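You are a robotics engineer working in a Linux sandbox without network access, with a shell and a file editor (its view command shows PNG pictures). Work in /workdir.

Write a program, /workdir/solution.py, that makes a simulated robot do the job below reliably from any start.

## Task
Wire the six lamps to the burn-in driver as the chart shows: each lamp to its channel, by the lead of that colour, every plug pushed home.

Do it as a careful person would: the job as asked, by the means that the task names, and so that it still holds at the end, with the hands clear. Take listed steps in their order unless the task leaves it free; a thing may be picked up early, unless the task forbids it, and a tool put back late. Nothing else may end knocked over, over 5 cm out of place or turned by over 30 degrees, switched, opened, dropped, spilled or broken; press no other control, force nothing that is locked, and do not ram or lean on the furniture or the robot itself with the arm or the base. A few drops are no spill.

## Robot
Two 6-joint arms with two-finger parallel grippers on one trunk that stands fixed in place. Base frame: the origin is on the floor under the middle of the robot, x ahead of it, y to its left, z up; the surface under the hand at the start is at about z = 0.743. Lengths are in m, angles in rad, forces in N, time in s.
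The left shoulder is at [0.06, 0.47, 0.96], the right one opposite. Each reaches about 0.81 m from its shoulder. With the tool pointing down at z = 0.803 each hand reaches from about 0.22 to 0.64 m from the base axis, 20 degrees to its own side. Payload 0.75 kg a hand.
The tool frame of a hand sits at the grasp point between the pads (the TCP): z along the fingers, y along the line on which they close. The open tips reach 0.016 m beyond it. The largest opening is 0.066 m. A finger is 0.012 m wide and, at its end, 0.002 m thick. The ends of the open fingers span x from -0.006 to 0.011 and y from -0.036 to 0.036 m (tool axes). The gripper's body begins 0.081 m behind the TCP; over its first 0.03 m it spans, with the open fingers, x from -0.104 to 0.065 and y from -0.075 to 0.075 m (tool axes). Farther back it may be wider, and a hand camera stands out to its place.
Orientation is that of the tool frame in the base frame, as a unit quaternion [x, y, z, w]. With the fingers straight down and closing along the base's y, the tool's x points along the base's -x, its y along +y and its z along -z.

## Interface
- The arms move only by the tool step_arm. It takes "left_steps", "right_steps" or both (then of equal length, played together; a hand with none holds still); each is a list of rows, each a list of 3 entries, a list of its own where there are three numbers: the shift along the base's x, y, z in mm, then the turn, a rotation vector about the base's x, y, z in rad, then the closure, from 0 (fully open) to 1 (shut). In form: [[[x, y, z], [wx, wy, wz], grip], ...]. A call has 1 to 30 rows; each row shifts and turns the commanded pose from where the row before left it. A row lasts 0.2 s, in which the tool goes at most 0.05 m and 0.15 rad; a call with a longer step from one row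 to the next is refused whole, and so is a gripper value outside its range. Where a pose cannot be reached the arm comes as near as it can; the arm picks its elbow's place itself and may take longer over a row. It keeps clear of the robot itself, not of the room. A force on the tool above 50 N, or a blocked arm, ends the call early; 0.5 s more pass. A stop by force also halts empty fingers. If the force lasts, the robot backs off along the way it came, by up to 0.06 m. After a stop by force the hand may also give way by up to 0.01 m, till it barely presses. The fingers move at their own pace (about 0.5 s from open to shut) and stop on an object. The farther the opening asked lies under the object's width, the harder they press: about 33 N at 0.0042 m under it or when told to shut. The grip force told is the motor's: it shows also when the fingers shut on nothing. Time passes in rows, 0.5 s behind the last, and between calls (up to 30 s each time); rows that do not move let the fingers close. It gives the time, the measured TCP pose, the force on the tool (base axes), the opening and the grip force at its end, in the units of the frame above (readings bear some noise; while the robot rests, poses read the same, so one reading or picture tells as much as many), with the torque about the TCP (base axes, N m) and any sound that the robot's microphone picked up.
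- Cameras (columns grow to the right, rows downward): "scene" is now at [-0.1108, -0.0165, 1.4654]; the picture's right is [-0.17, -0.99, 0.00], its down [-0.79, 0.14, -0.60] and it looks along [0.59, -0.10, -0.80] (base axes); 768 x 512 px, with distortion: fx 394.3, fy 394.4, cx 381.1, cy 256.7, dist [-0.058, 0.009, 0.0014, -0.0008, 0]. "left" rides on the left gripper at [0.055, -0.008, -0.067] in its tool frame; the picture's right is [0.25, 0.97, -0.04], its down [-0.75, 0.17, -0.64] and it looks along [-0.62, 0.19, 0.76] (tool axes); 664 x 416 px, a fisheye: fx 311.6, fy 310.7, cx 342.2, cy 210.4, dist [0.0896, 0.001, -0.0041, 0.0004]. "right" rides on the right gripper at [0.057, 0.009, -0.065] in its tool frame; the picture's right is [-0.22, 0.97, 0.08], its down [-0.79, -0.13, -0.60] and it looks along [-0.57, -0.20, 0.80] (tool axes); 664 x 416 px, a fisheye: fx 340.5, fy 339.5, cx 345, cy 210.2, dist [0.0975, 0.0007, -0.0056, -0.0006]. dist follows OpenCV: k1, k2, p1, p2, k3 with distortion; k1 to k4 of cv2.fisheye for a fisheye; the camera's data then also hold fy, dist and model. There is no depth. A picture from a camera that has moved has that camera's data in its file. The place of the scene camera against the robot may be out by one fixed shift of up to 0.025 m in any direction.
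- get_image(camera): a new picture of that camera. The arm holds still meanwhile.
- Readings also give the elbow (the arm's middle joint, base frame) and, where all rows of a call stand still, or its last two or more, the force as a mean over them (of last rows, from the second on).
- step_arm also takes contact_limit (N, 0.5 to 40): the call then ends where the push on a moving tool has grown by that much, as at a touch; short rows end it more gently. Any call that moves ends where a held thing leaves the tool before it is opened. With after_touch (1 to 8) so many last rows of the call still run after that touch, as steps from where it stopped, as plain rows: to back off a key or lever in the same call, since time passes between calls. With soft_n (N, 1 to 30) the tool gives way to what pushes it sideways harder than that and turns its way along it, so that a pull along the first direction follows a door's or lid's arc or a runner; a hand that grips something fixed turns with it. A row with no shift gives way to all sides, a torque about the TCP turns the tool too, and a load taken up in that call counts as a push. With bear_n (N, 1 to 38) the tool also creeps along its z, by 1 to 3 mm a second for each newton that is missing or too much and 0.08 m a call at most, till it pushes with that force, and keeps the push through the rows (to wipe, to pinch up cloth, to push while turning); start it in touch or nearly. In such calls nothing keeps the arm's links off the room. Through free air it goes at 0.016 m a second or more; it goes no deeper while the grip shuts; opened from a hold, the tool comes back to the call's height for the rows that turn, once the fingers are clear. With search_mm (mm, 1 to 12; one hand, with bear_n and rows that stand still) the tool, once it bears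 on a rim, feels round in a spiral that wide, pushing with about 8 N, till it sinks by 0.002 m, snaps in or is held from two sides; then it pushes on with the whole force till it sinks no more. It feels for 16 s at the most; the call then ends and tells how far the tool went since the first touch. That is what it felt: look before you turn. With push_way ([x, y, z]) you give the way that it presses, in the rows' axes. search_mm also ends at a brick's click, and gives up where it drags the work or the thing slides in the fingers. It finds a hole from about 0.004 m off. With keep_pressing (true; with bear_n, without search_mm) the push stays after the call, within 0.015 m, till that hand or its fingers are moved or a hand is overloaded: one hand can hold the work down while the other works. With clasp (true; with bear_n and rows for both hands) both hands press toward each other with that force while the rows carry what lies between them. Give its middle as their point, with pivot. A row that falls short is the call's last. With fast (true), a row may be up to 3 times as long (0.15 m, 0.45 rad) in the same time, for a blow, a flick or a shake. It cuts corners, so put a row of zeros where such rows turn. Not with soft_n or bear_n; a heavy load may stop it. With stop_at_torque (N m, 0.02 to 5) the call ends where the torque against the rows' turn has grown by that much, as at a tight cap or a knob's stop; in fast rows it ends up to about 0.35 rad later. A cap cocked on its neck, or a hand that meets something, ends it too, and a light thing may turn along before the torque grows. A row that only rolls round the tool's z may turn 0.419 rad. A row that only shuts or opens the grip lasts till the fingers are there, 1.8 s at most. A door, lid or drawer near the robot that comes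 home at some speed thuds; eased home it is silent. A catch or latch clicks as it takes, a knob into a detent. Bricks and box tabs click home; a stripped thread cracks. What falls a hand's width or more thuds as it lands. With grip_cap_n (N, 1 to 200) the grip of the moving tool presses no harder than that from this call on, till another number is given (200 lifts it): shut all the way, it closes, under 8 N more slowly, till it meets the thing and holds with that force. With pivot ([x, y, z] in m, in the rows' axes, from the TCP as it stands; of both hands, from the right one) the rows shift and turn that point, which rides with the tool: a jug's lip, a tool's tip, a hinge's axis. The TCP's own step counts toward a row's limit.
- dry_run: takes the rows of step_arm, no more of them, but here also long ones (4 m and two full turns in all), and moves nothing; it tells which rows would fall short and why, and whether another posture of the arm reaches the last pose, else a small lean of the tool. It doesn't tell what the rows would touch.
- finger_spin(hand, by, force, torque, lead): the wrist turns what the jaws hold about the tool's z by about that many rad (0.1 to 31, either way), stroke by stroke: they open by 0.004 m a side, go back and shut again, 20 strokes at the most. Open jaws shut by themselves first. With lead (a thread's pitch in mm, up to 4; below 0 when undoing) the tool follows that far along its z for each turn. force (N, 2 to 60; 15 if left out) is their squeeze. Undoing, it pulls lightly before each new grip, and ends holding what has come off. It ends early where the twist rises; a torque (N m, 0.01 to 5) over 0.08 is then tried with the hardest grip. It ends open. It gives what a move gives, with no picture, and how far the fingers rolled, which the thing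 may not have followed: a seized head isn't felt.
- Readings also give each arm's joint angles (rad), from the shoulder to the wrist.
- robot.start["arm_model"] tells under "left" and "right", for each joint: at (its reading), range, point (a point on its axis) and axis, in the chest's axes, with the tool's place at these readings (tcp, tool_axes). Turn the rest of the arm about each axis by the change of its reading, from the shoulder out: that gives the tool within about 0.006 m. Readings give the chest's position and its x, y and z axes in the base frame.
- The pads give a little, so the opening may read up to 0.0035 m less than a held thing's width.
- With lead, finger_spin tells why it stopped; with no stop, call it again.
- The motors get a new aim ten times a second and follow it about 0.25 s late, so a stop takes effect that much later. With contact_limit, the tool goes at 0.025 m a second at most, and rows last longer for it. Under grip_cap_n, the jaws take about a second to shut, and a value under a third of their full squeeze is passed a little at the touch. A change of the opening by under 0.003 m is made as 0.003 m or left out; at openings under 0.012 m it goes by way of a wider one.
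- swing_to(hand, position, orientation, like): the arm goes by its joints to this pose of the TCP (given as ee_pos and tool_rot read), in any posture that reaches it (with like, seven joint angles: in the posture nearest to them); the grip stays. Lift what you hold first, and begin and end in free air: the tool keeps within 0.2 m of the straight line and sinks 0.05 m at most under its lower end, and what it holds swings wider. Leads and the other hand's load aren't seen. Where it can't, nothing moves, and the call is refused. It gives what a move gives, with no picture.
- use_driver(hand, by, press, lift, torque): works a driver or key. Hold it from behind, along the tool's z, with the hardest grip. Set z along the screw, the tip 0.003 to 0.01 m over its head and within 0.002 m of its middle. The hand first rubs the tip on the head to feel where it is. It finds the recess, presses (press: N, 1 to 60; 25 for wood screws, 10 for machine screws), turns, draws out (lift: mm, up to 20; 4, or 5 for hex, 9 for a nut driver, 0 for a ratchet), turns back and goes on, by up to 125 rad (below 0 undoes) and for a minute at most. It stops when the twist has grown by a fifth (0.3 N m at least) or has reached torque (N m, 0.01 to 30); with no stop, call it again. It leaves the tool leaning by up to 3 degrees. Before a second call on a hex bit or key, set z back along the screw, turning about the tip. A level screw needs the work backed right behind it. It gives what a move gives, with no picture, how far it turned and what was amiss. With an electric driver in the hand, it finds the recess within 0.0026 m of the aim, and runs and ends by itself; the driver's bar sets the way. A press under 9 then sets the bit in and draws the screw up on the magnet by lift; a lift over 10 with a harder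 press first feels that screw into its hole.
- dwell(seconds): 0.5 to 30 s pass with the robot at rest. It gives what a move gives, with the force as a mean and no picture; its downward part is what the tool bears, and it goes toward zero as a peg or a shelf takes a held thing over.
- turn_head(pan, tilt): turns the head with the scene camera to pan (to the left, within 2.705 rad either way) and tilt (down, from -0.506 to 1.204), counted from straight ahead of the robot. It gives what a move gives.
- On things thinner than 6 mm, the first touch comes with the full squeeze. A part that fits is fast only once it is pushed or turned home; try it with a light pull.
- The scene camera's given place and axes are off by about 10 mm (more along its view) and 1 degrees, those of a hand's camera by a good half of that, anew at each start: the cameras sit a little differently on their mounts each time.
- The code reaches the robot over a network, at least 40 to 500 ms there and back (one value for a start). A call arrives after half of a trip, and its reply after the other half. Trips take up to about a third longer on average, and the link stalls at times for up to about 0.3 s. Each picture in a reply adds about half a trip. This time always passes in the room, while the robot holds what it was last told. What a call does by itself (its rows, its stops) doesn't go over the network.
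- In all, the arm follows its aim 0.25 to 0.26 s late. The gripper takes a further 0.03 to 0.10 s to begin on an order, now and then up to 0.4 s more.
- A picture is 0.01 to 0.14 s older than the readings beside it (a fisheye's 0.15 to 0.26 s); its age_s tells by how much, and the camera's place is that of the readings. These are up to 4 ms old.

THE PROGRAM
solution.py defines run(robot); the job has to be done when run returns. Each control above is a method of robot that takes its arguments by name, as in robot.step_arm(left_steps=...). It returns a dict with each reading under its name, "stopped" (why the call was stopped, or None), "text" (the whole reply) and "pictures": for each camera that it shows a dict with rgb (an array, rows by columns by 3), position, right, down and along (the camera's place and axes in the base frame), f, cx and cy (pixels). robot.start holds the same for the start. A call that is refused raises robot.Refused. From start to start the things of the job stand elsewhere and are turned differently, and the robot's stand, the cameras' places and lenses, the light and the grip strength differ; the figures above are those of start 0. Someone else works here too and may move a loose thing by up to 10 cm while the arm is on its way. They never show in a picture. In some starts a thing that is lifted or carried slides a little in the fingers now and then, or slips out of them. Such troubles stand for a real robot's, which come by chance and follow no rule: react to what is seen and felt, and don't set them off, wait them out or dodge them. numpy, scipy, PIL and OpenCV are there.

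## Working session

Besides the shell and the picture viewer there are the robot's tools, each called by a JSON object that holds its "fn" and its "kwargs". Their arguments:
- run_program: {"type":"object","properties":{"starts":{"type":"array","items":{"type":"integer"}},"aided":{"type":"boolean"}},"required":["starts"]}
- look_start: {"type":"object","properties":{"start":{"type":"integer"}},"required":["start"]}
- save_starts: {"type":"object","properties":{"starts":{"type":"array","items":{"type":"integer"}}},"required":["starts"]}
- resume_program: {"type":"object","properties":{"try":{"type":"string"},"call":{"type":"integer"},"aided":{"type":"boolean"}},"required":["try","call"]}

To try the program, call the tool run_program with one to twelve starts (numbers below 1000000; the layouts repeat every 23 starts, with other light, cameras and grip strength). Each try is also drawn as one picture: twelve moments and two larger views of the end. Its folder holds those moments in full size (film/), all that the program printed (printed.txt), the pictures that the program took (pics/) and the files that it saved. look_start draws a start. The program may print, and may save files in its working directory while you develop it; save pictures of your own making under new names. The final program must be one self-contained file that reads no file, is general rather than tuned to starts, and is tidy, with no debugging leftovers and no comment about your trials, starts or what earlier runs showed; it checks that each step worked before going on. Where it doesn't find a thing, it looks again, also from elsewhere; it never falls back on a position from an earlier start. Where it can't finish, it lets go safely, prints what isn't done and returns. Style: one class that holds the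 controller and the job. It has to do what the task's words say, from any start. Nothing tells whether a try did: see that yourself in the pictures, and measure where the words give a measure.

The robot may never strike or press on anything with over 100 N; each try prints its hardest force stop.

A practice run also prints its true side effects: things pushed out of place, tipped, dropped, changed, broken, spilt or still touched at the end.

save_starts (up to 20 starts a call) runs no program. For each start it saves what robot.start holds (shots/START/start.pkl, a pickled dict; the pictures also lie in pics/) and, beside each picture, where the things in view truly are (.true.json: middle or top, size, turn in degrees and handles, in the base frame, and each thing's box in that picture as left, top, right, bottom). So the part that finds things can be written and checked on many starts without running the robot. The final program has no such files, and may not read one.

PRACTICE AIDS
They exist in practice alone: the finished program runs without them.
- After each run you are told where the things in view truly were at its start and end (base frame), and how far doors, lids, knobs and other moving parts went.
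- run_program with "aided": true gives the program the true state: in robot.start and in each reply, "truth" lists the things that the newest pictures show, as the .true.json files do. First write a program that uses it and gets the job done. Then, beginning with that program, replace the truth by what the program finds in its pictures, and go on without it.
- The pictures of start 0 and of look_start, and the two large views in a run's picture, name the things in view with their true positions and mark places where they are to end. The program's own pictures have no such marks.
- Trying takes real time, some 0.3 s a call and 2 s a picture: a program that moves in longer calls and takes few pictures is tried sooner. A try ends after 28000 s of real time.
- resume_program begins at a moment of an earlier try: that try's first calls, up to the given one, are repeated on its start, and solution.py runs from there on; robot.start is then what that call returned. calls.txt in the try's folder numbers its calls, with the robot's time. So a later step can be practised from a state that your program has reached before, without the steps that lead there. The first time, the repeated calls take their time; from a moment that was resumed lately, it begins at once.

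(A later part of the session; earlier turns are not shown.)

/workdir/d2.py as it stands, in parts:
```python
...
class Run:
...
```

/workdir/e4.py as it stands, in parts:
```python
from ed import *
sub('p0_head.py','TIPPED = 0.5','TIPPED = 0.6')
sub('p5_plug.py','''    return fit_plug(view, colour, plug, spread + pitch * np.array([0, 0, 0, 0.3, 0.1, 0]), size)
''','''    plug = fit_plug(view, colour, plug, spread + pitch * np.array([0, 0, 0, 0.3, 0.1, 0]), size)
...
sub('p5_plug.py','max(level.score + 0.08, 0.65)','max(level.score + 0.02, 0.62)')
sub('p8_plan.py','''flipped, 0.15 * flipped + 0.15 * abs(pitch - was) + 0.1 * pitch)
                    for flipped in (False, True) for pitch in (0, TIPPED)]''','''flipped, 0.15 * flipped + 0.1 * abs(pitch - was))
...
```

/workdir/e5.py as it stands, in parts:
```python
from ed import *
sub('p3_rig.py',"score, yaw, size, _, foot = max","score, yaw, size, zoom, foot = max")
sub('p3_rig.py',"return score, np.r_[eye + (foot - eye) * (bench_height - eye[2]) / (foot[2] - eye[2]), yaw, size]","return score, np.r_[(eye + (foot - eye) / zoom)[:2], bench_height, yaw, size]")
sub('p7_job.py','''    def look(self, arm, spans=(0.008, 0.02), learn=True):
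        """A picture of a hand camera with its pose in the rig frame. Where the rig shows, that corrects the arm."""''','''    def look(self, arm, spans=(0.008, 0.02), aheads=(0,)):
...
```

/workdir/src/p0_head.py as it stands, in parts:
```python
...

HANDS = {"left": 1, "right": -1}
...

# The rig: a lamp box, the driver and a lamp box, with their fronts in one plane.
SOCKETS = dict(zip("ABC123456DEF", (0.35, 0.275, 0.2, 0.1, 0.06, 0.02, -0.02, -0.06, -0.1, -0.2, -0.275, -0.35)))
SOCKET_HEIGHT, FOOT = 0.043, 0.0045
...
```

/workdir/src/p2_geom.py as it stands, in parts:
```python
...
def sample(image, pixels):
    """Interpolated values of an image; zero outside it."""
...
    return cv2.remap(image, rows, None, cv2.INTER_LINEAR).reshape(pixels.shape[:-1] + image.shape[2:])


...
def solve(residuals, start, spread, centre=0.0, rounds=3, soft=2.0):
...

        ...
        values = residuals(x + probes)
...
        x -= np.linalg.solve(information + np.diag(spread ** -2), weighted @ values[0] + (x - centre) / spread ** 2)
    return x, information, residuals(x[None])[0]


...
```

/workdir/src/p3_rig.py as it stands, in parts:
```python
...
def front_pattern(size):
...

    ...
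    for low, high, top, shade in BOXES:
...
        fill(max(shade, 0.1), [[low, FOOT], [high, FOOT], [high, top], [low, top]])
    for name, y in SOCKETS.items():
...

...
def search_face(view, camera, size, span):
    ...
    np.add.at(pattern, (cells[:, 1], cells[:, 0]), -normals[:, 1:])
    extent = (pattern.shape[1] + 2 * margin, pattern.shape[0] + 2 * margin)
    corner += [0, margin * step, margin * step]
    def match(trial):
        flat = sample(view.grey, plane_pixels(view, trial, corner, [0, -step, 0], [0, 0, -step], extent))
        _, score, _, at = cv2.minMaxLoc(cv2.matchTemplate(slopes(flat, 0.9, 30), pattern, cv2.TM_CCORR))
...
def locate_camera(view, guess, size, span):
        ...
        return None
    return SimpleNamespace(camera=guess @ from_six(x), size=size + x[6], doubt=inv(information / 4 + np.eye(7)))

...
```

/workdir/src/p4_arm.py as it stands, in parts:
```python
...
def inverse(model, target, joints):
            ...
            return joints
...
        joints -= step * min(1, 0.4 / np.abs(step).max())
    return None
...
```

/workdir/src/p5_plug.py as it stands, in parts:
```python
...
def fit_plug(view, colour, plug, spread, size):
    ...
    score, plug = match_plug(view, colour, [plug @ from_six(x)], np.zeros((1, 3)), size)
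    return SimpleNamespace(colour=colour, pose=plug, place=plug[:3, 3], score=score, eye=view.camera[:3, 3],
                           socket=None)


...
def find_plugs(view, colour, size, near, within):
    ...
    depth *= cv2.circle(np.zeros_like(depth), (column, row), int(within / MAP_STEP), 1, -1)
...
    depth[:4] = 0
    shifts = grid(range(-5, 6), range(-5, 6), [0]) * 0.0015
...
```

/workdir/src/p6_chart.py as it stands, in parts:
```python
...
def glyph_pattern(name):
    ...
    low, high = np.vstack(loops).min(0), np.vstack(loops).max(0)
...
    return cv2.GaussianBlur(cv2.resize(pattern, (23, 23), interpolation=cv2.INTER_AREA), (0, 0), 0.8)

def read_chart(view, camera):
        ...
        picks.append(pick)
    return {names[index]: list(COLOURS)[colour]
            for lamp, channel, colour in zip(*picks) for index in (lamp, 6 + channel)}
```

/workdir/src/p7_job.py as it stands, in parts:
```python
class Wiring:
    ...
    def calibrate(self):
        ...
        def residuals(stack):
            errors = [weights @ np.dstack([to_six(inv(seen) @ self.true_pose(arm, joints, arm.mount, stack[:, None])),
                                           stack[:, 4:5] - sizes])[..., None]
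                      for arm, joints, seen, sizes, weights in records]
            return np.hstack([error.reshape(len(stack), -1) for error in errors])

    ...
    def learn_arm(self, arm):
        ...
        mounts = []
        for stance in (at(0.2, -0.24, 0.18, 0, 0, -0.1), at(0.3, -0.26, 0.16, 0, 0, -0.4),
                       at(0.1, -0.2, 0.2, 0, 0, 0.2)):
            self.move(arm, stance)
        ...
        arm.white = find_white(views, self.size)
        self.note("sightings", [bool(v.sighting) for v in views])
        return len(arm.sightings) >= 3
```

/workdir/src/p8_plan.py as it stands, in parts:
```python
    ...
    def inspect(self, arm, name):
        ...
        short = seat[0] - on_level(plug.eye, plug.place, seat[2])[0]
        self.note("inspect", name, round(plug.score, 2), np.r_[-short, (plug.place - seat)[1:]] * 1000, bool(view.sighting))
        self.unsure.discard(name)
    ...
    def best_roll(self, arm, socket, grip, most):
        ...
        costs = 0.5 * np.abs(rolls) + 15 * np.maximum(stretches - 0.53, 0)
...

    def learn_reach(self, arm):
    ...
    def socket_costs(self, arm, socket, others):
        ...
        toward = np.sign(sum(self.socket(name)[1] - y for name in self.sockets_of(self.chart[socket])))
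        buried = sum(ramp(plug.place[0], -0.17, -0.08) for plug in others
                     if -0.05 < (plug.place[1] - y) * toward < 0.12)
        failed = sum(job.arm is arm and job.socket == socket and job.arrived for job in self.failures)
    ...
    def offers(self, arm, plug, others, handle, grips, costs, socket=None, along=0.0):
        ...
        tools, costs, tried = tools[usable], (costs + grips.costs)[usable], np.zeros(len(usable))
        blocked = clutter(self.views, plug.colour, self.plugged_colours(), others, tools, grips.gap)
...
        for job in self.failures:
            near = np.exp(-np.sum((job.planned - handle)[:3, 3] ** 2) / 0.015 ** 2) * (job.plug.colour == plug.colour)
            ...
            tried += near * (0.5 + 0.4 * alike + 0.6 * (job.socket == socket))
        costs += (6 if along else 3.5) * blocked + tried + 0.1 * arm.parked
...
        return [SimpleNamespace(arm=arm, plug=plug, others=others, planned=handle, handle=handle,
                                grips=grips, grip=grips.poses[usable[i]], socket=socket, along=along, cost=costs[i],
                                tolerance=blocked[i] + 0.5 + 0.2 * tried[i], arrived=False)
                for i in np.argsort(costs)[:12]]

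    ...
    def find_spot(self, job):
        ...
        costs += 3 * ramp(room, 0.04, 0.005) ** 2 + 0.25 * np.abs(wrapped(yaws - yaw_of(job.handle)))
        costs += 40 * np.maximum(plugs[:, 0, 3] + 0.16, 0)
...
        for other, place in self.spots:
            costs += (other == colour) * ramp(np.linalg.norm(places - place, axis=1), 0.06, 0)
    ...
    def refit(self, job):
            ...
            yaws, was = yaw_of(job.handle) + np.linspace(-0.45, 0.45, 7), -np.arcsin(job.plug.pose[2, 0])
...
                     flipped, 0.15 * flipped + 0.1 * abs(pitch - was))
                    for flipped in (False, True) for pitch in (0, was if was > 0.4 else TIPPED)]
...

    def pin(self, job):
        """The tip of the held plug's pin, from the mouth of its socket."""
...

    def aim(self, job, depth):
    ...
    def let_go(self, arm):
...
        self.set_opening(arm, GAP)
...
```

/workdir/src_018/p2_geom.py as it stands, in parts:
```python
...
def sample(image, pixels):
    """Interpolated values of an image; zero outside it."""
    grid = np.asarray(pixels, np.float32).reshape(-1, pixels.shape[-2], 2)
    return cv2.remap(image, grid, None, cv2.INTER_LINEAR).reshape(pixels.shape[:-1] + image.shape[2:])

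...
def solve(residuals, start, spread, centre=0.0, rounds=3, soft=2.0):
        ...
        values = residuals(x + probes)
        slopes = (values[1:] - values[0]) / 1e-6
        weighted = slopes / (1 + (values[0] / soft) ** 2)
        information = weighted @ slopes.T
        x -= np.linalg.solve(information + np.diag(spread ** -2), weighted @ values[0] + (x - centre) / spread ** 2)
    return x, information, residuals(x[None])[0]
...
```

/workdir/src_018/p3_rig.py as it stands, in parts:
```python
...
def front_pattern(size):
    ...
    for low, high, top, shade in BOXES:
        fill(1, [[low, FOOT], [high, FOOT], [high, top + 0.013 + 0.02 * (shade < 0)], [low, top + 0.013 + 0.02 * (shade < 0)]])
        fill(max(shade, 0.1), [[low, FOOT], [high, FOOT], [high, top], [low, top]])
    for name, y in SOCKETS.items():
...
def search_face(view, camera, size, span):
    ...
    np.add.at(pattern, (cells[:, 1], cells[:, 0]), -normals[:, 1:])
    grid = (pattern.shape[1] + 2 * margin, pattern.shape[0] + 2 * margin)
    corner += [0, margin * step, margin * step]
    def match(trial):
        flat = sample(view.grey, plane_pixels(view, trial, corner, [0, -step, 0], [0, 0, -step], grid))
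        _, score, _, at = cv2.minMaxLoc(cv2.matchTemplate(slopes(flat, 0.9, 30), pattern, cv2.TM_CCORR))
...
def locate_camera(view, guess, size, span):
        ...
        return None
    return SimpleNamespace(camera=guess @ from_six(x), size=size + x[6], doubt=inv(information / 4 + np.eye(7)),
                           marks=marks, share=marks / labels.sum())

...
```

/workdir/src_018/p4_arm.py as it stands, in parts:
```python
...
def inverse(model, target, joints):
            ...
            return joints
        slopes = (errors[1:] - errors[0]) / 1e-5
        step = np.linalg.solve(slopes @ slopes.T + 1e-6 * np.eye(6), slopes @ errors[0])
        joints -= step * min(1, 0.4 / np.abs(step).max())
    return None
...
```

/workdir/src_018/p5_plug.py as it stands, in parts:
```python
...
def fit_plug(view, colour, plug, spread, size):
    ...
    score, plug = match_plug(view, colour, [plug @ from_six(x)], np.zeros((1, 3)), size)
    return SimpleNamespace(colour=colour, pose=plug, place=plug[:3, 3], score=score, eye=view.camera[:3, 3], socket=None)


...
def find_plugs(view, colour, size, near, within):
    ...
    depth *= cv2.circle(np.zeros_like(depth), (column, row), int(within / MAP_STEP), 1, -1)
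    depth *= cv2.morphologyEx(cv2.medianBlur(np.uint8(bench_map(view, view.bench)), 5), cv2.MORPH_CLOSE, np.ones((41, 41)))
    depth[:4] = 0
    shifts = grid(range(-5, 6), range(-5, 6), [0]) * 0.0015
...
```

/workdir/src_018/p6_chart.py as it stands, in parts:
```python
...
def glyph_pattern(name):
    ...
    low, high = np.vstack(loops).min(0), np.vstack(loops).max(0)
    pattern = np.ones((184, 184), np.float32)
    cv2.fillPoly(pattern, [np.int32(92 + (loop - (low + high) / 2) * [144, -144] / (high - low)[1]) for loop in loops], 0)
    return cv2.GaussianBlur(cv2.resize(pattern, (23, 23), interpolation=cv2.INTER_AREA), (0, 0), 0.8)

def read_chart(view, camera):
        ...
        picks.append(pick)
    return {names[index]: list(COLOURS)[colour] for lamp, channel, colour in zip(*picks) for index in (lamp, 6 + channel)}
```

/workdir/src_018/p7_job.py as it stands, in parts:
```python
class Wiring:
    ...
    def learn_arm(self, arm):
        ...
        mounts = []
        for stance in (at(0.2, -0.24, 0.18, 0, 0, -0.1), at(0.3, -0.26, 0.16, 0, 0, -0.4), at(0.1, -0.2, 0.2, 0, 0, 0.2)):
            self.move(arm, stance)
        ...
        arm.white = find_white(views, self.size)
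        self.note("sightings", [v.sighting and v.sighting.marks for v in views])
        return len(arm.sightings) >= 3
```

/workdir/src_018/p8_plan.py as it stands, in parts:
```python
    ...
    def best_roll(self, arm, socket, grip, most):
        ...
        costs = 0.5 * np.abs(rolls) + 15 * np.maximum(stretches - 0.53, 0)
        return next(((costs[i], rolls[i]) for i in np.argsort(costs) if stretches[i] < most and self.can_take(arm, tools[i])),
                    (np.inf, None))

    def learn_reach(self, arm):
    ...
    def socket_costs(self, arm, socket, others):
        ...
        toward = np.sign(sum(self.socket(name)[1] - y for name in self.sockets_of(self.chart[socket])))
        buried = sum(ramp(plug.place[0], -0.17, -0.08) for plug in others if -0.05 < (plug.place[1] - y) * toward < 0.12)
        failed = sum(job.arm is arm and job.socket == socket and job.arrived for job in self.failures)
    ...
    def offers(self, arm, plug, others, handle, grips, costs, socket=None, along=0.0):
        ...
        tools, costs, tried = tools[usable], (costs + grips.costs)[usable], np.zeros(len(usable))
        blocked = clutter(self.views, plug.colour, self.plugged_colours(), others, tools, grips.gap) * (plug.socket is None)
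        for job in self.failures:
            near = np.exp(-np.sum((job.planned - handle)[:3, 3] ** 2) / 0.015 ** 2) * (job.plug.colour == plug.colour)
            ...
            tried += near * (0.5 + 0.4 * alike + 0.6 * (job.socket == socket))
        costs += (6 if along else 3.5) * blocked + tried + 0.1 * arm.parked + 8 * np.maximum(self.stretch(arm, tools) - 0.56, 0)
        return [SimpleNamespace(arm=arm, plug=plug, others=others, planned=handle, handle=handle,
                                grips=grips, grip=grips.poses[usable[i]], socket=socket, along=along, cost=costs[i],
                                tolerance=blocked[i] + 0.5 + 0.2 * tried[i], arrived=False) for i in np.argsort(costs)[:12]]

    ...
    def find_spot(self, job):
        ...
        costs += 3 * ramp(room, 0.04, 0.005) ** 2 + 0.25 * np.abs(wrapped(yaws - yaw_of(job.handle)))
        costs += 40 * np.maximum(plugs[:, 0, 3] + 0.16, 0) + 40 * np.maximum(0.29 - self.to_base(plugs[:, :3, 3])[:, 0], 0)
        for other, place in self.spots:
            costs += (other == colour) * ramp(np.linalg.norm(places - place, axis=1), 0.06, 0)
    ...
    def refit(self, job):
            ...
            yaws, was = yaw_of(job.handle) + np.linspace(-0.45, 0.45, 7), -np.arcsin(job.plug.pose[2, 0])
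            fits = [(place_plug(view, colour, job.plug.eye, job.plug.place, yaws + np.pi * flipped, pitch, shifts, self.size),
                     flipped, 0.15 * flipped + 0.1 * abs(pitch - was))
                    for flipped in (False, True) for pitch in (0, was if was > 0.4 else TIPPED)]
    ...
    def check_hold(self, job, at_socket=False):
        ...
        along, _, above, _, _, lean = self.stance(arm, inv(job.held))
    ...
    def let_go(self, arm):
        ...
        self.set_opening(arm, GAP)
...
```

```bash
cd /workdir && export OMP_NUM_THREADS=1 OPENBLAS_NUM_THREADS=1 && python3 - <<'E'
from ed import *
sub('p3_rig.py','''        fill(1, [[low, FOOT], [high, FOOT], [high, top + 0.013 + 0.02 * (shade < 0)], [low, top + 0.013 + 0.02 * (shade < 0)]])
''','''        lid = top + 0.013 + 0.02 * (shade < 0)
        fill(1, [[low, FOOT], [high, FOOT], [high, lid], [low, lid]])
''')
sub('p3_rig.py',''', doubt=inv(information / 4 + np.eye(7)),
                           marks=marks, share=marks / labels.sum())''',''', doubt=inv(information / 4 + np.eye(7)))''')
sub('p3_rig.py','''    grid = (pattern.shape[1] + 2 * margin''','''    extent = (pattern.shape[1] + 2 * margin''')
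sub('p3_rig.py','''[0, 0, -step], grid))''','''[0, 0, -step], extent))''')
sub('p2_geom.py','''    grid = np.asarray(pixels, np.float32).reshape(-1, pixels.shape[-2], 2)
    return cv2.remap(image, grid, None''','''    rows = np.asarray(pixels, np.float32).reshape(-1, pixels.shape[-2], 2)
    return cv2.remap(image, rows, None''')
sub('p2_geom.py','''        slopes = (values[1:] - values[0]) / 1e-6
        weighted = slopes / (1 + (values[0] / soft) ** 2)
        information = weighted @ slopes.T
''','''        rates = (values[1:] - values[0]) / 1e-6
        weighted = rates / (1 + (values[0] / soft) ** 2)
        information = weighted @ rates.T
''')
sub('p4_arm.py','''        slopes = (errors[1:] - errors[0]) / 1e-5
        step = np.linalg.solve(slopes @ slopes.T + 1e-6 * np.eye(6), slopes @ errors[0])
''','''        rates = (errors[1:] - errors[0]) / 1e-5
        step = np.linalg.solve(rates @ rates.T + 1e-6 * np.eye(6), rates @ errors[0])
''')
sub('p4_arm.py','''JOINTS = [0, 1, 3, 4, 5, 6]


''','')
sub('p0_head.py','''HANDS = {"left": 1, "right": -1}
''','''HANDS = {"left": 1, "right": -1}
JOINTS = [0, 1, 3, 4, 5, 6]  # the readings that belong to real joints
''')
sub('p7_job.py','''[v.sighting and v.sighting.marks for v in views]''','''[bool(v.sighting) for v in views]''')
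sub('p8_plan.py','''view.sighting and view.sighting.marks''','''bool(view.sighting)''')
sub('p5_plug.py','''    return SimpleNamespace(colour=colour, pose=plug, place=plug[:3, 3], score=score, eye=view.camera[:3, 3], socket=None)
''','''    return SimpleNamespace(colour=colour, pose=plug, place=plug[:3, 3], score=score, eye=view.camera[:3, 3],
                           socket=None)
''')
sub('p5_plug.py','''    depth *= cv2.morphologyEx(cv2.medianBlur(np.uint8(bench_map(view, view.bench)), 5), cv2.MORPH_CLOSE, np.ones((41, 41)))
''','''    bare = cv2.medianBlur(np.uint8(bench_map(view, view.bench)), 5)
    depth *= cv2.morphologyEx(bare, cv2.MORPH_CLOSE, np.ones((41, 41)))
''')
sub('p6_chart.py','''    pattern = np.ones((184, 184), np.float32)
    cv2.fillPoly(pattern, [np.int32(92 + (loop - (low + high) / 2) * [144, -144] / (high - low)[1]) for loop in loops], 0)
''','''    loops = [np.int32(92 + (loop - (low + high) / 2) * [144, -144] / (high - low)[1]) for loop in loops]
    pattern = cv2.fillPoly(np.ones((184, 184), np.float32), loops, 0)
''')
sub('p6_chart.py','''    return {names[index]: list(COLOURS)[colour] for lamp, channel, colour in zip(*picks) for index in (lamp, 6 + channel)}
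''','''    return {names[index]: list(COLOURS)[colour]
            for lamp, channel, colour in zip(*picks) for index in (lamp, 6 + channel)}
''')
sub('p7_job.py','''            errors = [weights @ np.dstack([to_six(inv(seen) @ self.true_pose(arm, joints, arm.mount, stack[:, None])),
                                           stack[:, 4:5] - sizes])[..., None] for arm, joints, seen, sizes, weights in records]
''','''            errors = [weights @ np.dstack([to_six(inv(seen) @ self.true_pose(arm, joints, arm.mount, stack[:, None])),
                                           stack[:, 4:5] - sizes])[..., None]
                      for arm, joints, seen, sizes, weights in records]
''')
sub('p7_job.py','''at(0.3, -0.26, 0.16, 0, 0, -0.4), at(0.1, -0.2, 0.2, 0, 0, 0.2)):''','''at(0.3, -0.26, 0.16, 0, 0, -0.4),
                       at(0.1, -0.2, 0.2, 0, 0, 0.2)):''')
sub('p8_plan.py','''        return next(((costs[i], rolls[i]) for i in np.argsort(costs) if stretches[i] < most and self.can_take(arm, tools[i])),
                    (np.inf, None))
''','''        for i in np.argsort(costs):
            if stretches[i] < most and self.can_take(arm, tools[i]):
                return costs[i], rolls[i]
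        return np.inf, None
''')
sub('p8_plan.py','''        buried = sum(ramp(plug.place[0], -0.17, -0.08) for plug in others if -0.05''','''        buried = sum(ramp(plug.place[0], -0.17, -0.08) for plug in others
                     if -0.05''')
sub('p8_plan.py','''        blocked = clutter(self.views, plug.colour, self.plugged_colours(), others, tools, grips.gap) * (plug.socket is None)
''','''        blocked = clutter(self.views, plug.colour, self.plugged_colours(), others, tools, grips.gap)
        blocked *= plug.socket is None
''')
sub('p8_plan.py','''        costs += (6 if along else 3.5) * blocked + tried + 0.1 * arm.parked + 8 * np.maximum(self.stretch(arm, tools) - 0.56, 0)
''','''        costs += (6 if along else 3.5) * blocked + tried + 0.1 * arm.parked
        costs += 8 * np.maximum(self.stretch(arm, tools) - 0.56, 0)
''')
sub('p8_plan.py',''' arrived=False) for i in np.argsort(costs)[:12]]''',''' arrived=False)
                for i in np.argsort(costs)[:12]]''')
sub('p8_plan.py','''        costs += 40 * np.maximum(plugs[:, 0, 3] + 0.16, 0) + 40 * np.maximum(0.29 - self.to_base(plugs[:, :3, 3])[:, 0], 0)
''','''        costs += 40 * np.maximum(plugs[:, 0, 3] + 0.16, 0)
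        costs += 40 * np.maximum(0.29 - self.to_base(plugs[:, :3, 3])[:, 0], 0)
''')
sub('p8_plan.py','''            fits = [(place_plug(view, colour, job.plug.eye, job.plug.place, yaws + np.pi * flipped, pitch, shifts, self.size),
''','''            eye, place = job.plug.eye, job.plug.place
            fits = [(place_plug(view, colour, eye, place, yaws + np.pi * flipped, pitch, shifts, self.size),
''')
sub('p8_plan.py','''    def pin(self, job):
        """The tip of the held plug's pin, from the mouth of its socket."""
        return carry(self.tool(job.arm) @ job.held, np.array([[PIN_TIP * self.size, 0, 0]]))[0] - self.socket(job.socket)
''','''    def pin(self, job):
        """The tip of the held plug's pin, from the mouth of its socket."""
        return (self.tool(job.arm) @ job.held @ pose([PIN_TIP * self.size, 0, 0]))[:3, 3] - self.socket(job.socket)
''')
sub('p8_plan.py','''"""Opens the fingers and lifts them clear. Given room, they open wide early, so that no plug rides up in them."""''','''"""Opens the fingers and lifts them clear; given room, they open wide so that no plug rides up in them."""''')
E
sh build.sh; python3 fin.py; python3 chk.py final.py; python3 t64.py | head -4; timeout 250 python3 t33.py | tail -5
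```

```text
1595 lines
read only ['Refused', 'T', 'add', 'all', 'any', 'append', 'as_euler', 'as_matrix', 'as_rotvec', 'astype', 'copy', 'discard', 'get', 'get_image', 'intersection', 'isalpha', 'isdigit', 'items', 'join', 'max', 'mean', 'min', 'pop', 'query', 'reshape', 'shape', 'split', 'start', 'step_arm', 'sum', 'tolist', 'turn_head', 'update', 'values']
never read ['__init__'] ['_']
job. ['along', 'arm', 'arrived', 'cost', 'grip', 'grips', 'handle', 'held', 'others', 'planned', 'plug', 'roll', 'socket', 'spot', 'tolerance']
plugs missing 2
plugs missing 2
plugs g0(-119,-156,0.5) missing 1
5.050718069076538
0.94/0.13 0.93/0.07 0.91/0.14 011_start20 True 1.6
0.93/0.12 0.93/0.08 0.97/0.18 013_start0 True 1.7
0.90/0.11 0.94/0.07 0.94/0.18 013_start12 True 1.6
0.92/0.11 0.92/0.05 0.88/0.10 013_start15 True 1.6
0.93/0.12 0.93/0.06 0.91/0.14 013_start20 True 1.6
```

```bash
cd /workdir && cat sol.py rec.py > solution.py && python3 chk.py solution.py | grep -i "undefined\|unused"; df -h /workdir | tail -1; du -sh runs
```

```text
/dev/vda        252G  9.1G   73G  12% /
6.6G	runs
```

{"fn": "run_program", "kwargs": {"starts": [76,77,78,79,80,81,82,83,84,85,86,87]}}

```text
start 76: the program ran to its end; ended at 1335 s after 716 calls; force stops 2, the hardest at 50 N; side effects: none; picture: runs/020_start76/film.png
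truly, at the start (base frame, m): red lead middle [0.482, 0.095, 0.738]; red plug middle [0.425, -0.034, 0.741], turned 165.0 degrees; red plug middle [0.473, -0.03, 0.741], turned 21.0 degrees; blue lead middle [0.28, 0.304, 0.737]; blue plug middle [0.302, 0.146, 0.741], turned 138.0 degrees; blue plug middle [0.355, 0.207, 0.741], turned -54.0 degrees; yellow lead middle [0.415, 0.249, 0.737]; yellow plug middle [0.375, 0.114, 0.741], turned -86.0 degrees; yellow plug middle [0.448, 0.109, 0.742], turned 132.0 degrees; green lead middle [0.402, -0.153, 0.739]; green plug middle [0.337, -0.027, 0.741], turned 111.0 degrees; green plug middle [0.382, -0.013, 0.741], turned 133.0 degrees; white lead middle [0.327, -0.279, 0.739]; white plug middle [0.4, -0.153, 0.741], turned 126.0 degrees; white plug middle [0.434, -0.187, 0.741], turned 144.0 degrees; orange lead middle [0.335, -0.32, 0.739]
truly, at the end (base frame, m): red lead middle [0.437, 0.186, 0.755]; red plug middle [0.535, 0.027, 0.774], turned -96.0 degrees; red plug middle [0.565, 0.314, 0.774], turned -48.0 degrees; blue lead middle [0.42, 0.125, 0.755]; blue plug middle [0.53, -0.01, 0.774], turned 84.0 degrees; blue plug middle [0.557, 0.244, 0.774], turned -159.0 degrees; yellow lead middle [0.419, 0.075, 0.754]; yellow plug middle [0.522, -0.084, 0.773], turned -100.0 degrees; yellow plug middle [0.55, 0.175, 0.773], turned 99.0 degrees; green lead middle [0.449, -0.125, 0.765]; green plug middle [0.538, 0.063, 0.774], turned 86.0 degrees; green plug middle [0.505, -0.232, 0.774], turned 156.0 degrees; white lead middle [0.42, -0.241, 0.754]; white plug middle [0.518, -0.121, 0.774], turned 13.0 degrees; white plug middle [0.498, -0.302, 0.774], turned 84.0 degrees; orange lead middle [0.424, -0.203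, 0.764]
All twelve plugs are home.

start 77: the program ran to its end; ended at 2609 s after 1336 calls; force stops 5, the hardest at 55 N; side effects: none; picture: runs/020_start77/film.png
truly, at the start (base frame, m): red lead middle [0.472, 0.411, 0.744]; red plug middle [0.503, 0.305, 0.748], turned -113.0 degrees; red plug middle [0.524, 0.268, 0.747], turned 141.0 degrees; blue lead middle [0.333, 0.29, 0.744]; blue plug middle [0.334, 0.147, 0.747], turned 117.0 degrees; blue plug middle [0.381, 0.157, 0.747], turned 91.0 degrees; yellow lead middle [0.327, 0.447, 0.744]; yellow plug middle [0.344, 0.311, 0.747], turned -98.0 degrees; yellow plug middle [0.392, 0.323, 0.747], turned -79.0 degrees; green lead middle [0.404, -0.034, 0.747]; green plug middle [0.39, 0.114, 0.748], turned -51.0 degrees; green plug middle [0.401, 0.079, 0.747], turned -72.0 degrees; white lead middle [0.46, 0.03, 0.745]; white plug middle [0.464, 0.175, 0.747], turned -67.0 degrees; white plug middle [0.534, 0.154, 0.747], turned -135.0 degrees; orange lead middle [0.342, -0.044, 0.744]
truly, at the end (base frame, m): red lead middle [0.431, 0.384, 0.765]; red plug middle [0.528, 0.246, 0.78], turned -69.0 degrees; red plug middle [0.504, 0.534, 0.78], turned 84.0 degrees; blue lead middle [0.443, 0.327, 0.762]; blue plug middle [0.51, 0.464, 0.78], turned 130.0 degrees; blue plug middle [0.531, 0.209, 0.78], turned 129.0 degrees; yellow lead middle [0.434, 0.271, 0.768]; yellow plug middle [0.537, 0.135, 0.78], turned 174.0 degrees; yellow plug middle [0.515, 0.395, 0.78], turned -52.0 degrees; green lead middle [0.422, 0.111, 0.763]; green plug middle [0.522, 0.283, 0.779], turned -16.0 degrees; green plug middle [0.548, -0.014, 0.781], turned -90.0 degrees; white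 lead middle [0.471, -0.043, 0.762]; white plug middle [0.54, 0.098, 0.78], turned 98.0 degrees; white plug middle [0.553, -0.083, 0.78], turned -91.0 degrees; orange lead middle [0.434, -0.001, 0.762]
Not done: no plug is home in 1

start 78: the program ran to its end; ended at 2571 s after 1124 calls; force stops 1, the hardest at 50 N; side effects: none; picture: runs/020_start78/film.png
truly, at the start (base frame, m): red lead middle [0.484, 0.323, 0.735]; red plug middle [0.432, 0.213, 0.739], turned -121.0 degrees; red plug middle [0.524, 0.157, 0.739], turned 131.0 degrees; blue lead middle [0.365, 0.41, 0.735]; blue plug middle [0.271, 0.296, 0.739], turned 53.0 degrees; blue plug middle [0.315, 0.279, 0.739], turned 95.0 degrees; yellow lead middle [0.302, 0.285, 0.737]; yellow plug middle [0.367, 0.156, 0.739], turned 129.0 degrees; yellow plug middle [0.405, 0.185, 0.739], turned 118.0 degrees; green lead middle [0.388, -0.042, 0.74]; green plug middle [0.39, 0.07, 0.741], turned -162.0 degrees; green plug middle [0.44, 0.103, 0.739], turned 127.0 degrees; white lead middle [0.434, -0.123, 0.736]; white plug middle [0.473, 0.042, 0.739], turned 116.0 degrees; white plug middle [0.462, -0.031, 0.739], turned -152.0 degrees; orange lead middle [0.382, -0.058, 0.736]
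truly, at the end (base frame, m): red lead middle [0.486, 0.258, 0.747]; red plug middle [0.53, 0.45, 0.774], turned 108.0 degrees; red plug middle [0.548, 0.16, 0.775], turned 6.0 degrees; blue lead middle [0.458, 0.185, 0.753]; blue plug middle [0.551, 0.12, 0.774], turned 100.0 degrees; blue plug middle [0.535, 0.374, 0.774], turned -168.0 degrees; yellow lead middle [0.458, 0.146, 0.749]; yellow plug middle [0.556, 0.041, 0.774], turned 96.0 degrees; yellow plug middle [0.54, 0.3, 0.774], turned 137.0 degrees; green lead middle [0.493, 0.037, 0.766]; green plug middle [0.546, 0.2, 0.774], turned 93.0 degrees; green plug middle [0.564, -0.098, 0.774], turned -95.0 degrees; white lead middle [0.442, -0.095, 0.75]; white plug middle [0.569, -0.174, 0.774], turned -20.0 degrees; white plug middle [0.558, 0.001, 0.774], turned 94.0 degrees; orange lead middle [0.485, -0.073, 0.759]
All twelve plugs are home.

start 79: the program ran to its end; ended at 1908 s after 979 calls; force stops 0; side effects: none; picture: runs/020_start79/film.png
truly, at the start (base frame, m): red lead middle [0.442, 0.284, 0.743]; red plug middle [0.461, 0.132, 0.747], turned 46.0 degrees; red plug middle [0.469, 0.162, 0.747], turned -76.0 degrees; blue lead middle [0.341, 0.477, 0.743]; blue plug middle [0.335, 0.33, 0.747], turned 71.0 degrees; blue plug middle [0.354, 0.342, 0.747], turned 80.0 degrees; yellow lead middle [0.352, 0.384, 0.744]; yellow plug middle [0.346, 0.243, 0.747], turned 146.0 degrees; yellow plug middle [0.393, 0.247, 0.747], turned 128.0 degrees; green lead middle [0.359, 0.062, 0.743]; green plug middle [0.306, 0.197, 0.747], turned 8.0 degrees; green plug middle [0.374, 0.197, 0.747], turned 81.0 degrees; white lead middle [0.441, -0.083, 0.743]; white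 plug middle [0.455, 0.035, 0.747], turned -88.0 degrees; white plug middle [0.524, 0.06, 0.747], turned 43.0 degrees; orange lead middle [0.272, -0.138, 0.745]
truly, at the end (base frame, m): red lead middle [0.433, 0.38, 0.755]; red plug middle [0.539, 0.215, 0.78], turned 153.0 degrees; red plug middle [0.563, 0.503, 0.78], turned -155.0 degrees; blue lead middle [0.432, 0.342, 0.763]; blue plug middle [0.536, 0.177, 0.78], turned 150.0 degrees; blue plug middle [0.556, 0.432, 0.78], turned 84.0 degrees; yellow lead middle [0.416, 0.245, 0.766]; yellow plug middle [0.529, 0.102, 0.78], turned -121.0 degrees; yellow plug middle [0.551, 0.362, 0.78], turned -163.0 degrees; green lead middle [0.476, 0.075, 0.765]; green plug middle [0.516, -0.045, 0.781], turned -100.0 degrees; green plug middle [0.542, 0.252, 0.78], turned -97.0 degrees; white lead middle [0.423, -0.046, 0.761]; white plug middle [0.526, 0.063, 0.78], turned 89.0 degrees; white plug middle [0.51, -0.116, 0.78], turned -100.0 degrees; orange lead middle [0.407, -0.017, 0.761]
All twelve plugs are home.

start 80: the program ran to its end; ended at 1650 s after 835 calls; force stops 0; side effects: none; picture: runs/020_start80/film.png
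truly, at the start (base frame, m): red lead middle [0.373, 0.14, 0.737]; red plug middle [0.343, -0.002, 0.74], turned 57.0 degrees; red plug middle [0.391, -0.005, 0.74], turned -3.0 degrees; blue lead middle [0.304, 0.156, 0.738]; blue plug middle [0.241, 0.029, 0.74], turned 165.0 degrees; blue plug middle [0.307, 0.015, 0.74], turned -147.0 degrees; yellow lead middle [0.42, 0.329, 0.736]; yellow plug middle [0.379, 0.194, 0.74], turned -89.0 degrees; yellow plug middle [0.459, 0.186, 0.74], turned -115.0 degrees; green lead middle [0.403, -0.229, 0.736]; green plug middle [0.348, -0.1, 0.74], turned -39.0 degrees; green plug middle [0.373, -0.085, 0.74], turned 158.0 degrees; white lead middle [0.45, -0.206, 0.738]; white plug middle [0.427, -0.058, 0.74], turned 80.0 degrees; white plug middle [0.487, -0.086, 0.74], turned -147.0 degrees; orange lead middle [0.245, -0.274, 0.736]
truly, at the end (base frame, m): red lead middle [0.395, 0.222, 0.751]; red plug middle [0.499, 0.082, 0.776], turned 176.0 degrees; red plug middle [0.489, 0.371, 0.776], turned 45.0 degrees; blue lead middle [0.408, 0.165, 0.755]; blue plug middle [0.492, 0.296, 0.776], turned -88.0 degrees; blue plug middle [0.501, 0.041, 0.776], turned 93.0 degrees; yellow lead middle [0.403, 0.141, 0.756]; yellow plug middle [0.502, -0.039, 0.777], turned 84.0 degrees; yellow plug middle [0.494, 0.221, 0.775], turned 178.0 degrees; green lead middle [0.384, -0.032, 0.753]; green plug middle [0.498, 0.122, 0.776], turned 151.0 degrees; green plug middle [0.509, -0.178, 0.775], turned -24.0 degrees; white lead middle [0.378, -0.174, 0.75]; white plug middle [0.505, -0.08, 0.776], turned 88.0 degrees; white plug middle [0.511, -0.254, 0.775], turned -4.0 degrees; orange lead middle [0.395, -0.171, 0.756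]
All twelve plugs are home.

start 81: the program ran to its end; ended at 2641 s after 1271 calls; force stops 0; side effects: none; picture: runs/020_start81/film.png
truly, at the start (base frame, m): red lead middle [0.385, 0.307, 0.749]; red plug middle [0.369, 0.147, 0.748], turned 100.0 degrees; red plug middle [0.455, 0.237, 0.748], turned 111.0 degrees; blue lead middle [0.286, 0.175, 0.746]; blue plug middle [0.301, 0.043, 0.748], turned -52.0 degrees; blue plug middle [0.357, 0.058, 0.748], turned -3.0 degrees; yellow lead middle [0.297, 0.337, 0.744]; yellow plug middle [0.245, 0.159, 0.748], turned 80.0 degrees; yellow plug middle [0.329, 0.25, 0.748], turned -73.0 degrees; green lead middle [0.396, -0.056, 0.744]; green plug middle [0.436, 0.084, 0.748], turned 62.0 degrees; green plug middle [0.479, 0.063, 0.748], turned 71.0 degrees; white lead middle [0.451, -0.16, 0.744]; white plug middle [0.437, 0.004, 0.748], turned 101.0 degrees; white plug middle [0.465, -0.044, 0.748], turned -121.0 degrees; orange lead middle [0.324, -0.227, 0.745]
truly, at the end (base frame, m): red lead middle [0.433, 0.252, 0.773]; red plug middle [0.453, 0.434, 0.783], turned -84.0 degrees; red plug middle [0.485, 0.146, 0.783], turned -123.0 degrees; blue lead middle [0.355, 0.211, 0.76]; blue plug middle [0.489, 0.106, 0.783], turned -83.0 degrees; blue plug middle [0.462, 0.359, 0.783], turned -130.0 degrees; yellow lead middle [0.41, 0.176, 0.776]; yellow plug middle [0.47, 0.284, 0.783], turned 76.0 degrees; yellow plug middle [0.498, 0.026, 0.783], turned 98.0 degrees; green lead middle [0.424, 0.012, 0.769]; green plug middle [0.48, 0.184, 0.783], turned -61.0 degrees; green plug middle [0.513, -0.113, 0.783], turned 96.0 degrees; white lead middle [0.384, -0.121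, 0.759]; white plug middle [0.502, -0.014, 0.783], turned 97.0 degrees; white plug middle [0.521, -0.188, 0.783], turned -68.0 degrees; orange lead middle [0.398, -0.111, 0.767]
All twelve plugs are home.

start 82: the program ran to its end; ended at 1676 s after 812 calls; force stops 0; side effects: none; picture: runs/020_start82/film.png
truly, at the start (base frame, m): red lead middle [0.505, 0.391, 0.8]; red plug middle [0.437, 0.333, 0.755], turned -62.0 degrees; red plug middle [0.501, 0.248, 0.755], turned 162.0 degrees; blue lead middle [0.323, 0.468, 0.751]; blue plug middle [0.253, 0.343, 0.755], turned -149.0 degrees; blue plug middle [0.305, 0.326, 0.755], turned -88.0 degrees; yellow lead middle [0.379, 0.348, 0.751]; yellow plug middle [0.354, 0.206, 0.755], turned 109.0 degrees; yellow plug middle [0.402, 0.206, 0.755], turned 106.0 degrees; green lead middle [0.464, -0.164, 0.752]; green plug middle [0.442, -0.028, 0.755], turned -83.0 degrees; green plug middle [0.464, -0.017, 0.755], turned -160.0 degrees; white lead middle [0.43, -0.088, 0.757]; white plug middle [0.418, 0.054, 0.755], turned 63.0 degrees; white plug middle [0.465, 0.047, 0.755], turned -97.0 degrees; orange lead middle [0.388, -0.071, 0.752]
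truly, at the end (base frame, m): red lead middle [0.507, 0.424, 0.815]; red plug middle [0.508, 0.481, 0.788], turned -46.0 degrees; red plug middle [0.5, 0.243, 0.756], turned 159.0 degrees; blue lead middle [0.4, 0.316, 0.779]; blue plug middle [0.5, 0.155, 0.788], turned 19.0 degrees; blue plug middle [0.505, 0.411, 0.788], turned 18.0 degrees; yellow lead middle [0.435, 0.241, 0.776]; yellow plug middle [0.504, 0.341, 0.788], turned 14.0 degrees; yellow plug middle [0.498, 0.081, 0.788], turned -130.0 degrees; green lead middle [0.382, 0.068, 0.769]; green plug middle [0.493, -0.069, 0.788], turned -99.0 degrees; green plug middle [0.502, 0.229, 0.788], turned 25.0 degrees; white lead middle [0.4, -0.087, 0.79]; white plug middle [0.491, -0.139, 0.788], turned -146.0 degrees; white plug middle [0.497, 0.043, 0.788], turned 87.0 degrees; orange lead middle [0.409, -0.046, 0.788]
Not done: no plug is home in 2

start 83: the program ran to its end; ended at 1646 s after 849 calls; force stops 1, the hardest at 50 N; side effects: none; picture: runs/020_start83/film.png
truly, at the start (base frame, m): red lead middle [0.492, 0.399, 0.739]; red plug middle [0.423, 0.25, 0.742], turned 39.0 degrees; red plug middle [0.519, 0.291, 0.742], turned -78.0 degrees; blue lead middle [0.326, 0.221, 0.741]; blue plug middle [0.307, 0.115, 0.742], turned -56.0 degrees; blue plug middle [0.326, 0.057, 0.742], turned 78.0 degrees; yellow lead middle [0.38, 0.293, 0.739]; yellow plug middle [0.235, 0.219, 0.743], turned -139.0 degrees; yellow plug middle [0.4, 0.136, 0.742], turned 148.0 degrees; green lead middle [0.383, -0.027, 0.739]; green plug middle [0.437, 0.106, 0.742], turned 59.0 degrees; green plug middle [0.478, 0.081, 0.742], turned 50.0 degrees; white lead middle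 [0.411, -0.145, 0.739]; white plug middle [0.447, -0.015, 0.742], turned -129.0 degrees; white plug middle [0.505, -0.025, 0.742], turned -91.0 degrees; orange lead middle [0.28, -0.156, 0.74]
truly, at the end (base frame, m): red lead middle [0.485, 0.296, 0.754]; red plug middle [0.536, 0.154, 0.776], turned -55.0 degrees; red plug middle [0.554, 0.442, 0.776], turned 85.0 degrees; blue lead middle [0.416, 0.246, 0.758]; blue plug middle [0.533, 0.116, 0.776], turned -39.0 degrees; blue plug middle [0.549, 0.371, 0.776], turned -15.0 degrees; yellow lead middle [0.504, 0.203, 0.755]; yellow plug middle [0.545, 0.301, 0.776], turned 8.0 degrees; yellow plug middle [0.529, 0.041, 0.776], turned 86.0 degrees; green lead middle [0.436, 0.047, 0.752]; green plug middle [0.518, -0.106, 0.776], turned 58.0 degrees; green plug middle [0.538, 0.191, 0.776], turned -165.0 degrees; white lead middle [0.423, -0.061, 0.753]; white plug middle [0.514, -0.177, 0.776], turned 8.0 degrees; white plug middle [0.526, 0.003, 0.776], turned 81.0 degrees; orange lead middle [0.41, -0.082, 0.757]
All twelve plugs are home.

start 84: the program ran to its end; ended at 1403 s after 723 calls; force stops 0; side effects: none; picture: runs/020_start84/film.png
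truly, at the start (base frame, m): red lead middle [0.517, 0.229, 0.737]; red plug middle [0.455, 0.143, 0.74], turned -169.0 degrees; red plug middle [0.463, 0.065, 0.74], turned 80.0 degrees; blue lead middle [0.291, 0.144, 0.736]; blue plug middle [0.226, -0.013, 0.74], turned 62.0 degrees; blue plug middle [0.329, 0.025, 0.74], turned -60.0 degrees; yellow lead middle [0.457, 0.181, 0.736]; yellow plug middle [0.364, 0.108, 0.74], turned -144.0 degrees; yellow plug middle [0.416, 0.021, 0.74], turned -14.0 degrees; green lead middle [0.469, -0.152, 0.738]; green plug middle [0.404, -0.027, 0.74], turned 76.0 degrees; green plug middle [0.449, -0.01, 0.74], turned 110.0 degrees; white lead middle [0.382, -0.264, 0.736]; white plug middle [0.374, -0.119, 0.74], turned -56.0 degrees; white plug middle [0.453, -0.132, 0.74], turned 69.0 degrees; orange lead middle [0.271, -0.261, 0.736]
truly, at the end (base frame, m): red lead middle [0.445, 0.17, 0.756]; red plug middle [0.544, 0.024, 0.774], turned 84.0 degrees; red plug middle [0.572, 0.312, 0.774], turned 84.0 degrees; blue lead middle [0.428, 0.134, 0.753]; blue plug middle [0.54, -0.014, 0.775], turned 81.0 degrees; blue plug middle [0.564, 0.24, 0.774], turned -132.0 degrees; yellow lead middle [0.422, 0.055, 0.751]; yellow plug middle [0.533, -0.092, 0.774], turned -97.0 degrees; yellow plug middle [0.557, 0.167, 0.774], turned -147.0 degrees; green lead middle [0.43, -0.114, 0.756]; green plug middle [0.547, 0.062, 0.775], turned -98.0 degrees; green plug middle [0.518, -0.235, 0.774], turned -71.0 degrees; white lead middle [0.389, -0.199, 0.75]; white plug middle [0.529, -0.13, 0.774], turned -73.0 degrees; white plug middle [0.511, -0.307, 0.774], turned 16.0 degrees; orange lead middle [0.409, -0.208, 0.755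]
All twelve plugs are home.

start 85: the program ran to its end; ended at 2422 s after 1227 calls; force stops 1, the hardest at 50 N; side effects: none; picture: runs/020_start85/film.png
truly, at the start (base frame, m): red lead middle [0.508, 0.282, 0.752]; red plug middle [0.508, 0.162, 0.756], turned -66.0 degrees; red plug middle [0.53, 0.14, 0.756], turned 19.0 degrees; blue lead middle [0.258, 0.236, 0.752]; blue plug middle [0.239, 0.077, 0.756], turned 81.0 degrees; blue plug middle [0.273, 0.116, 0.756], turned -63.0 degrees; yellow lead middle [0.351, 0.124, 0.754]; yellow plug middle [0.429, -0.003, 0.756], turned -54.0 degrees; yellow plug middle [0.4, 0.083, 0.756], turned 146.0 degrees; green lead middle [0.375, -0.176, 0.753]; green plug middle [0.347, -0.015, 0.756], turned -8.0 degrees; green plug middle [0.399, -0.07, 0.756], turned -128.0 degrees; white lead middle [0.407, -0.18, 0.752]; white plug middle [0.472, -0.023, 0.756], turned 62.0 degrees; white plug middle [0.484, -0.102, 0.756], turned -151.0 degrees; orange lead middle [0.244, -0.309, 0.752]
truly, at the end (base frame, m): red lead middle [0.457, 0.18, 0.771]; red plug middle [0.538, 0.039, 0.789], turned -92.0 degrees; red plug middle [0.551, 0.327, 0.79], turned -92.0 degrees; blue lead middle [0.415, 0.133, 0.77]; blue plug middle [0.537, 0.0, 0.79], turned 84.0 degrees; blue plug middle [0.547, 0.256, 0.789], turned -138.0 degrees; yellow lead middle [0.433, 0.072, 0.767]; yellow plug middle [0.544, 0.184, 0.789], turned -148.0 degrees; yellow plug middle [0.533, -0.076, 0.79], turned -93.0 degrees; green lead middle [0.415, -0.072, 0.769]; green plug middle [0.54, 0.077, 0.79], turned -94.0 degrees; green plug middle [0.526, -0.222, 0.789], turned 31.0 degrees; white lead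 middle [0.394, -0.202, 0.764]; white plug middle [0.532, -0.114, 0.789], turned 84.0 degrees; white plug middle [0.523, -0.294, 0.789], turned -16.0 degrees; orange lead middle [0.415, -0.202, 0.77]
All twelve plugs are home.

start 86: the program ran to its end; ended at 2278 s after 1063 calls; force stops 2, the hardest at 50 N; side effects: none; picture: runs/020_start86/film.png
truly, at the start (base frame, m): red lead middle [0.463, 0.311, 0.752]; red plug middle [0.435, 0.153, 0.755], turned 72.0 degrees; red plug middle [0.478, 0.186, 0.755], turned -92.0 degrees; blue lead middle [0.286, 0.321, 0.753]; blue plug middle [0.244, 0.189, 0.755], turned 163.0 degrees; blue plug middle [0.288, 0.169, 0.755], turned 138.0 degrees; yellow lead middle [0.282, 0.353, 0.754]; yellow plug middle [0.353, 0.227, 0.756], turned -51.0 degrees; yellow plug middle [0.393, 0.255, 0.755], turned -141.0 degrees; green lead middle [0.31, -0.08, 0.754]; green plug middle [0.359, 0.025, 0.755], turned 161.0 degrees; green plug middle [0.385, 0.055, 0.755], turned 175.0 degrees; white lead middle [0.474, -0.032, 0.752]; white plug middle [0.482, 0.126, 0.755], turned -105.0 degrees; white plug middle [0.447, 0.064, 0.756], turned -45.0 degrees; orange lead middle [0.402, -0.185, 0.752]
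truly, at the end (base frame, m): red lead middle [0.448, 0.299, 0.783]; red plug middle [0.534, 0.163, 0.792], turned -83.0 degrees; red plug middle [0.503, 0.452, 0.791], turned 100.0 degrees; blue lead middle [0.419, 0.215, 0.78]; blue plug middle [0.54, 0.123, 0.792], turned 75.0 degrees; blue plug middle [0.511, 0.375, 0.792], turned -72.0 degrees; yellow lead middle [0.43, 0.205, 0.771]; yellow plug middle [0.549, 0.043, 0.791], turned 96.0 degrees; yellow plug middle [0.52, 0.301, 0.791], turned -177.0 degrees; green lead middle [0.426, 0.038, 0.767]; green plug middle [0.53, 0.202, 0.791], turned -41.0 degrees; green plug middle [0.564, -0.094, 0.792], turned 95.0 degrees; white lead middle [0.443, -0.103, 0.768]; white plug middle [0.553, 0.002, 0.791], turned -83.0 degrees; white plug middle [0.573, -0.17, 0.791], turned 180.0 degrees; orange lead middle [0.467, -0.096, 0.782]
All twelve plugs are home.

start 87: the program ran to its end; ended at 2497 s after 1124 calls; force stops 0; side effects: none; picture: runs/020_start87/film.png
truly, at the start (base frame, m): red lead middle [0.49, 0.187, 0.739]; red plug middle [0.473, 0.035, 0.742], turned 95.0 degrees; red plug middle [0.499, 0.057, 0.742], turned -73.0 degrees; blue lead middle [0.232, 0.243, 0.739]; blue plug middle [0.244, 0.101, 0.742], turned -66.0 degrees; blue plug middle [0.29, 0.11, 0.742], turned -52.0 degrees; yellow lead middle [0.306, 0.116, 0.739]; yellow plug middle [0.326, -0.027, 0.742], turned 114.0 degrees; yellow plug middle [0.372, -0.012, 0.742], turned 121.0 degrees; green lead middle [0.458, -0.319, 0.74]; green plug middle [0.404, -0.198, 0.742], turned -62.0 degrees; green plug middle [0.452, -0.173, 0.743], turned -76.0 degrees; white lead middle [0.5, -0.173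, 0.766]; white plug middle [0.449, -0.051, 0.742], turned 16.0 degrees; white plug middle [0.494, -0.035, 0.742], turned 19.0 degrees; orange lead middle [0.285, -0.374, 0.739]
truly, at the end (base frame, m): red lead middle [0.43, 0.201, 0.757]; red plug middle [0.522, 0.052, 0.776], turned -93.0 degrees; red plug middle [0.53, 0.341, 0.776], turned -84.0 degrees; blue lead middle [0.399, 0.147, 0.756]; blue plug middle [0.521, 0.014, 0.777], turned 82.0 degrees; blue plug middle [0.528, 0.27, 0.776], turned -93.0 degrees; yellow lead middle [0.397, 0.072, 0.755]; yellow plug middle [0.519, -0.062, 0.776], turned -91.0 degrees; yellow plug middle [0.526, 0.198, 0.776], turned -128.0 degrees; green lead middle [0.41, -0.087, 0.754]; green plug middle [0.523, 0.09, 0.775], turned -78.0 degrees; green plug middle [0.514, -0.209, 0.775], turned -36.0 degrees; white lead middle [0.436, -0.183, 0.759]; white plug middle [0.512, -0.28, 0.776], turned -91.0 degrees; white plug middle [0.518, -0.1, 0.776], turned 94.0 degrees; orange lead middle [0.424, -0.184, 0.765]
Not done: no plug is home in 1
```

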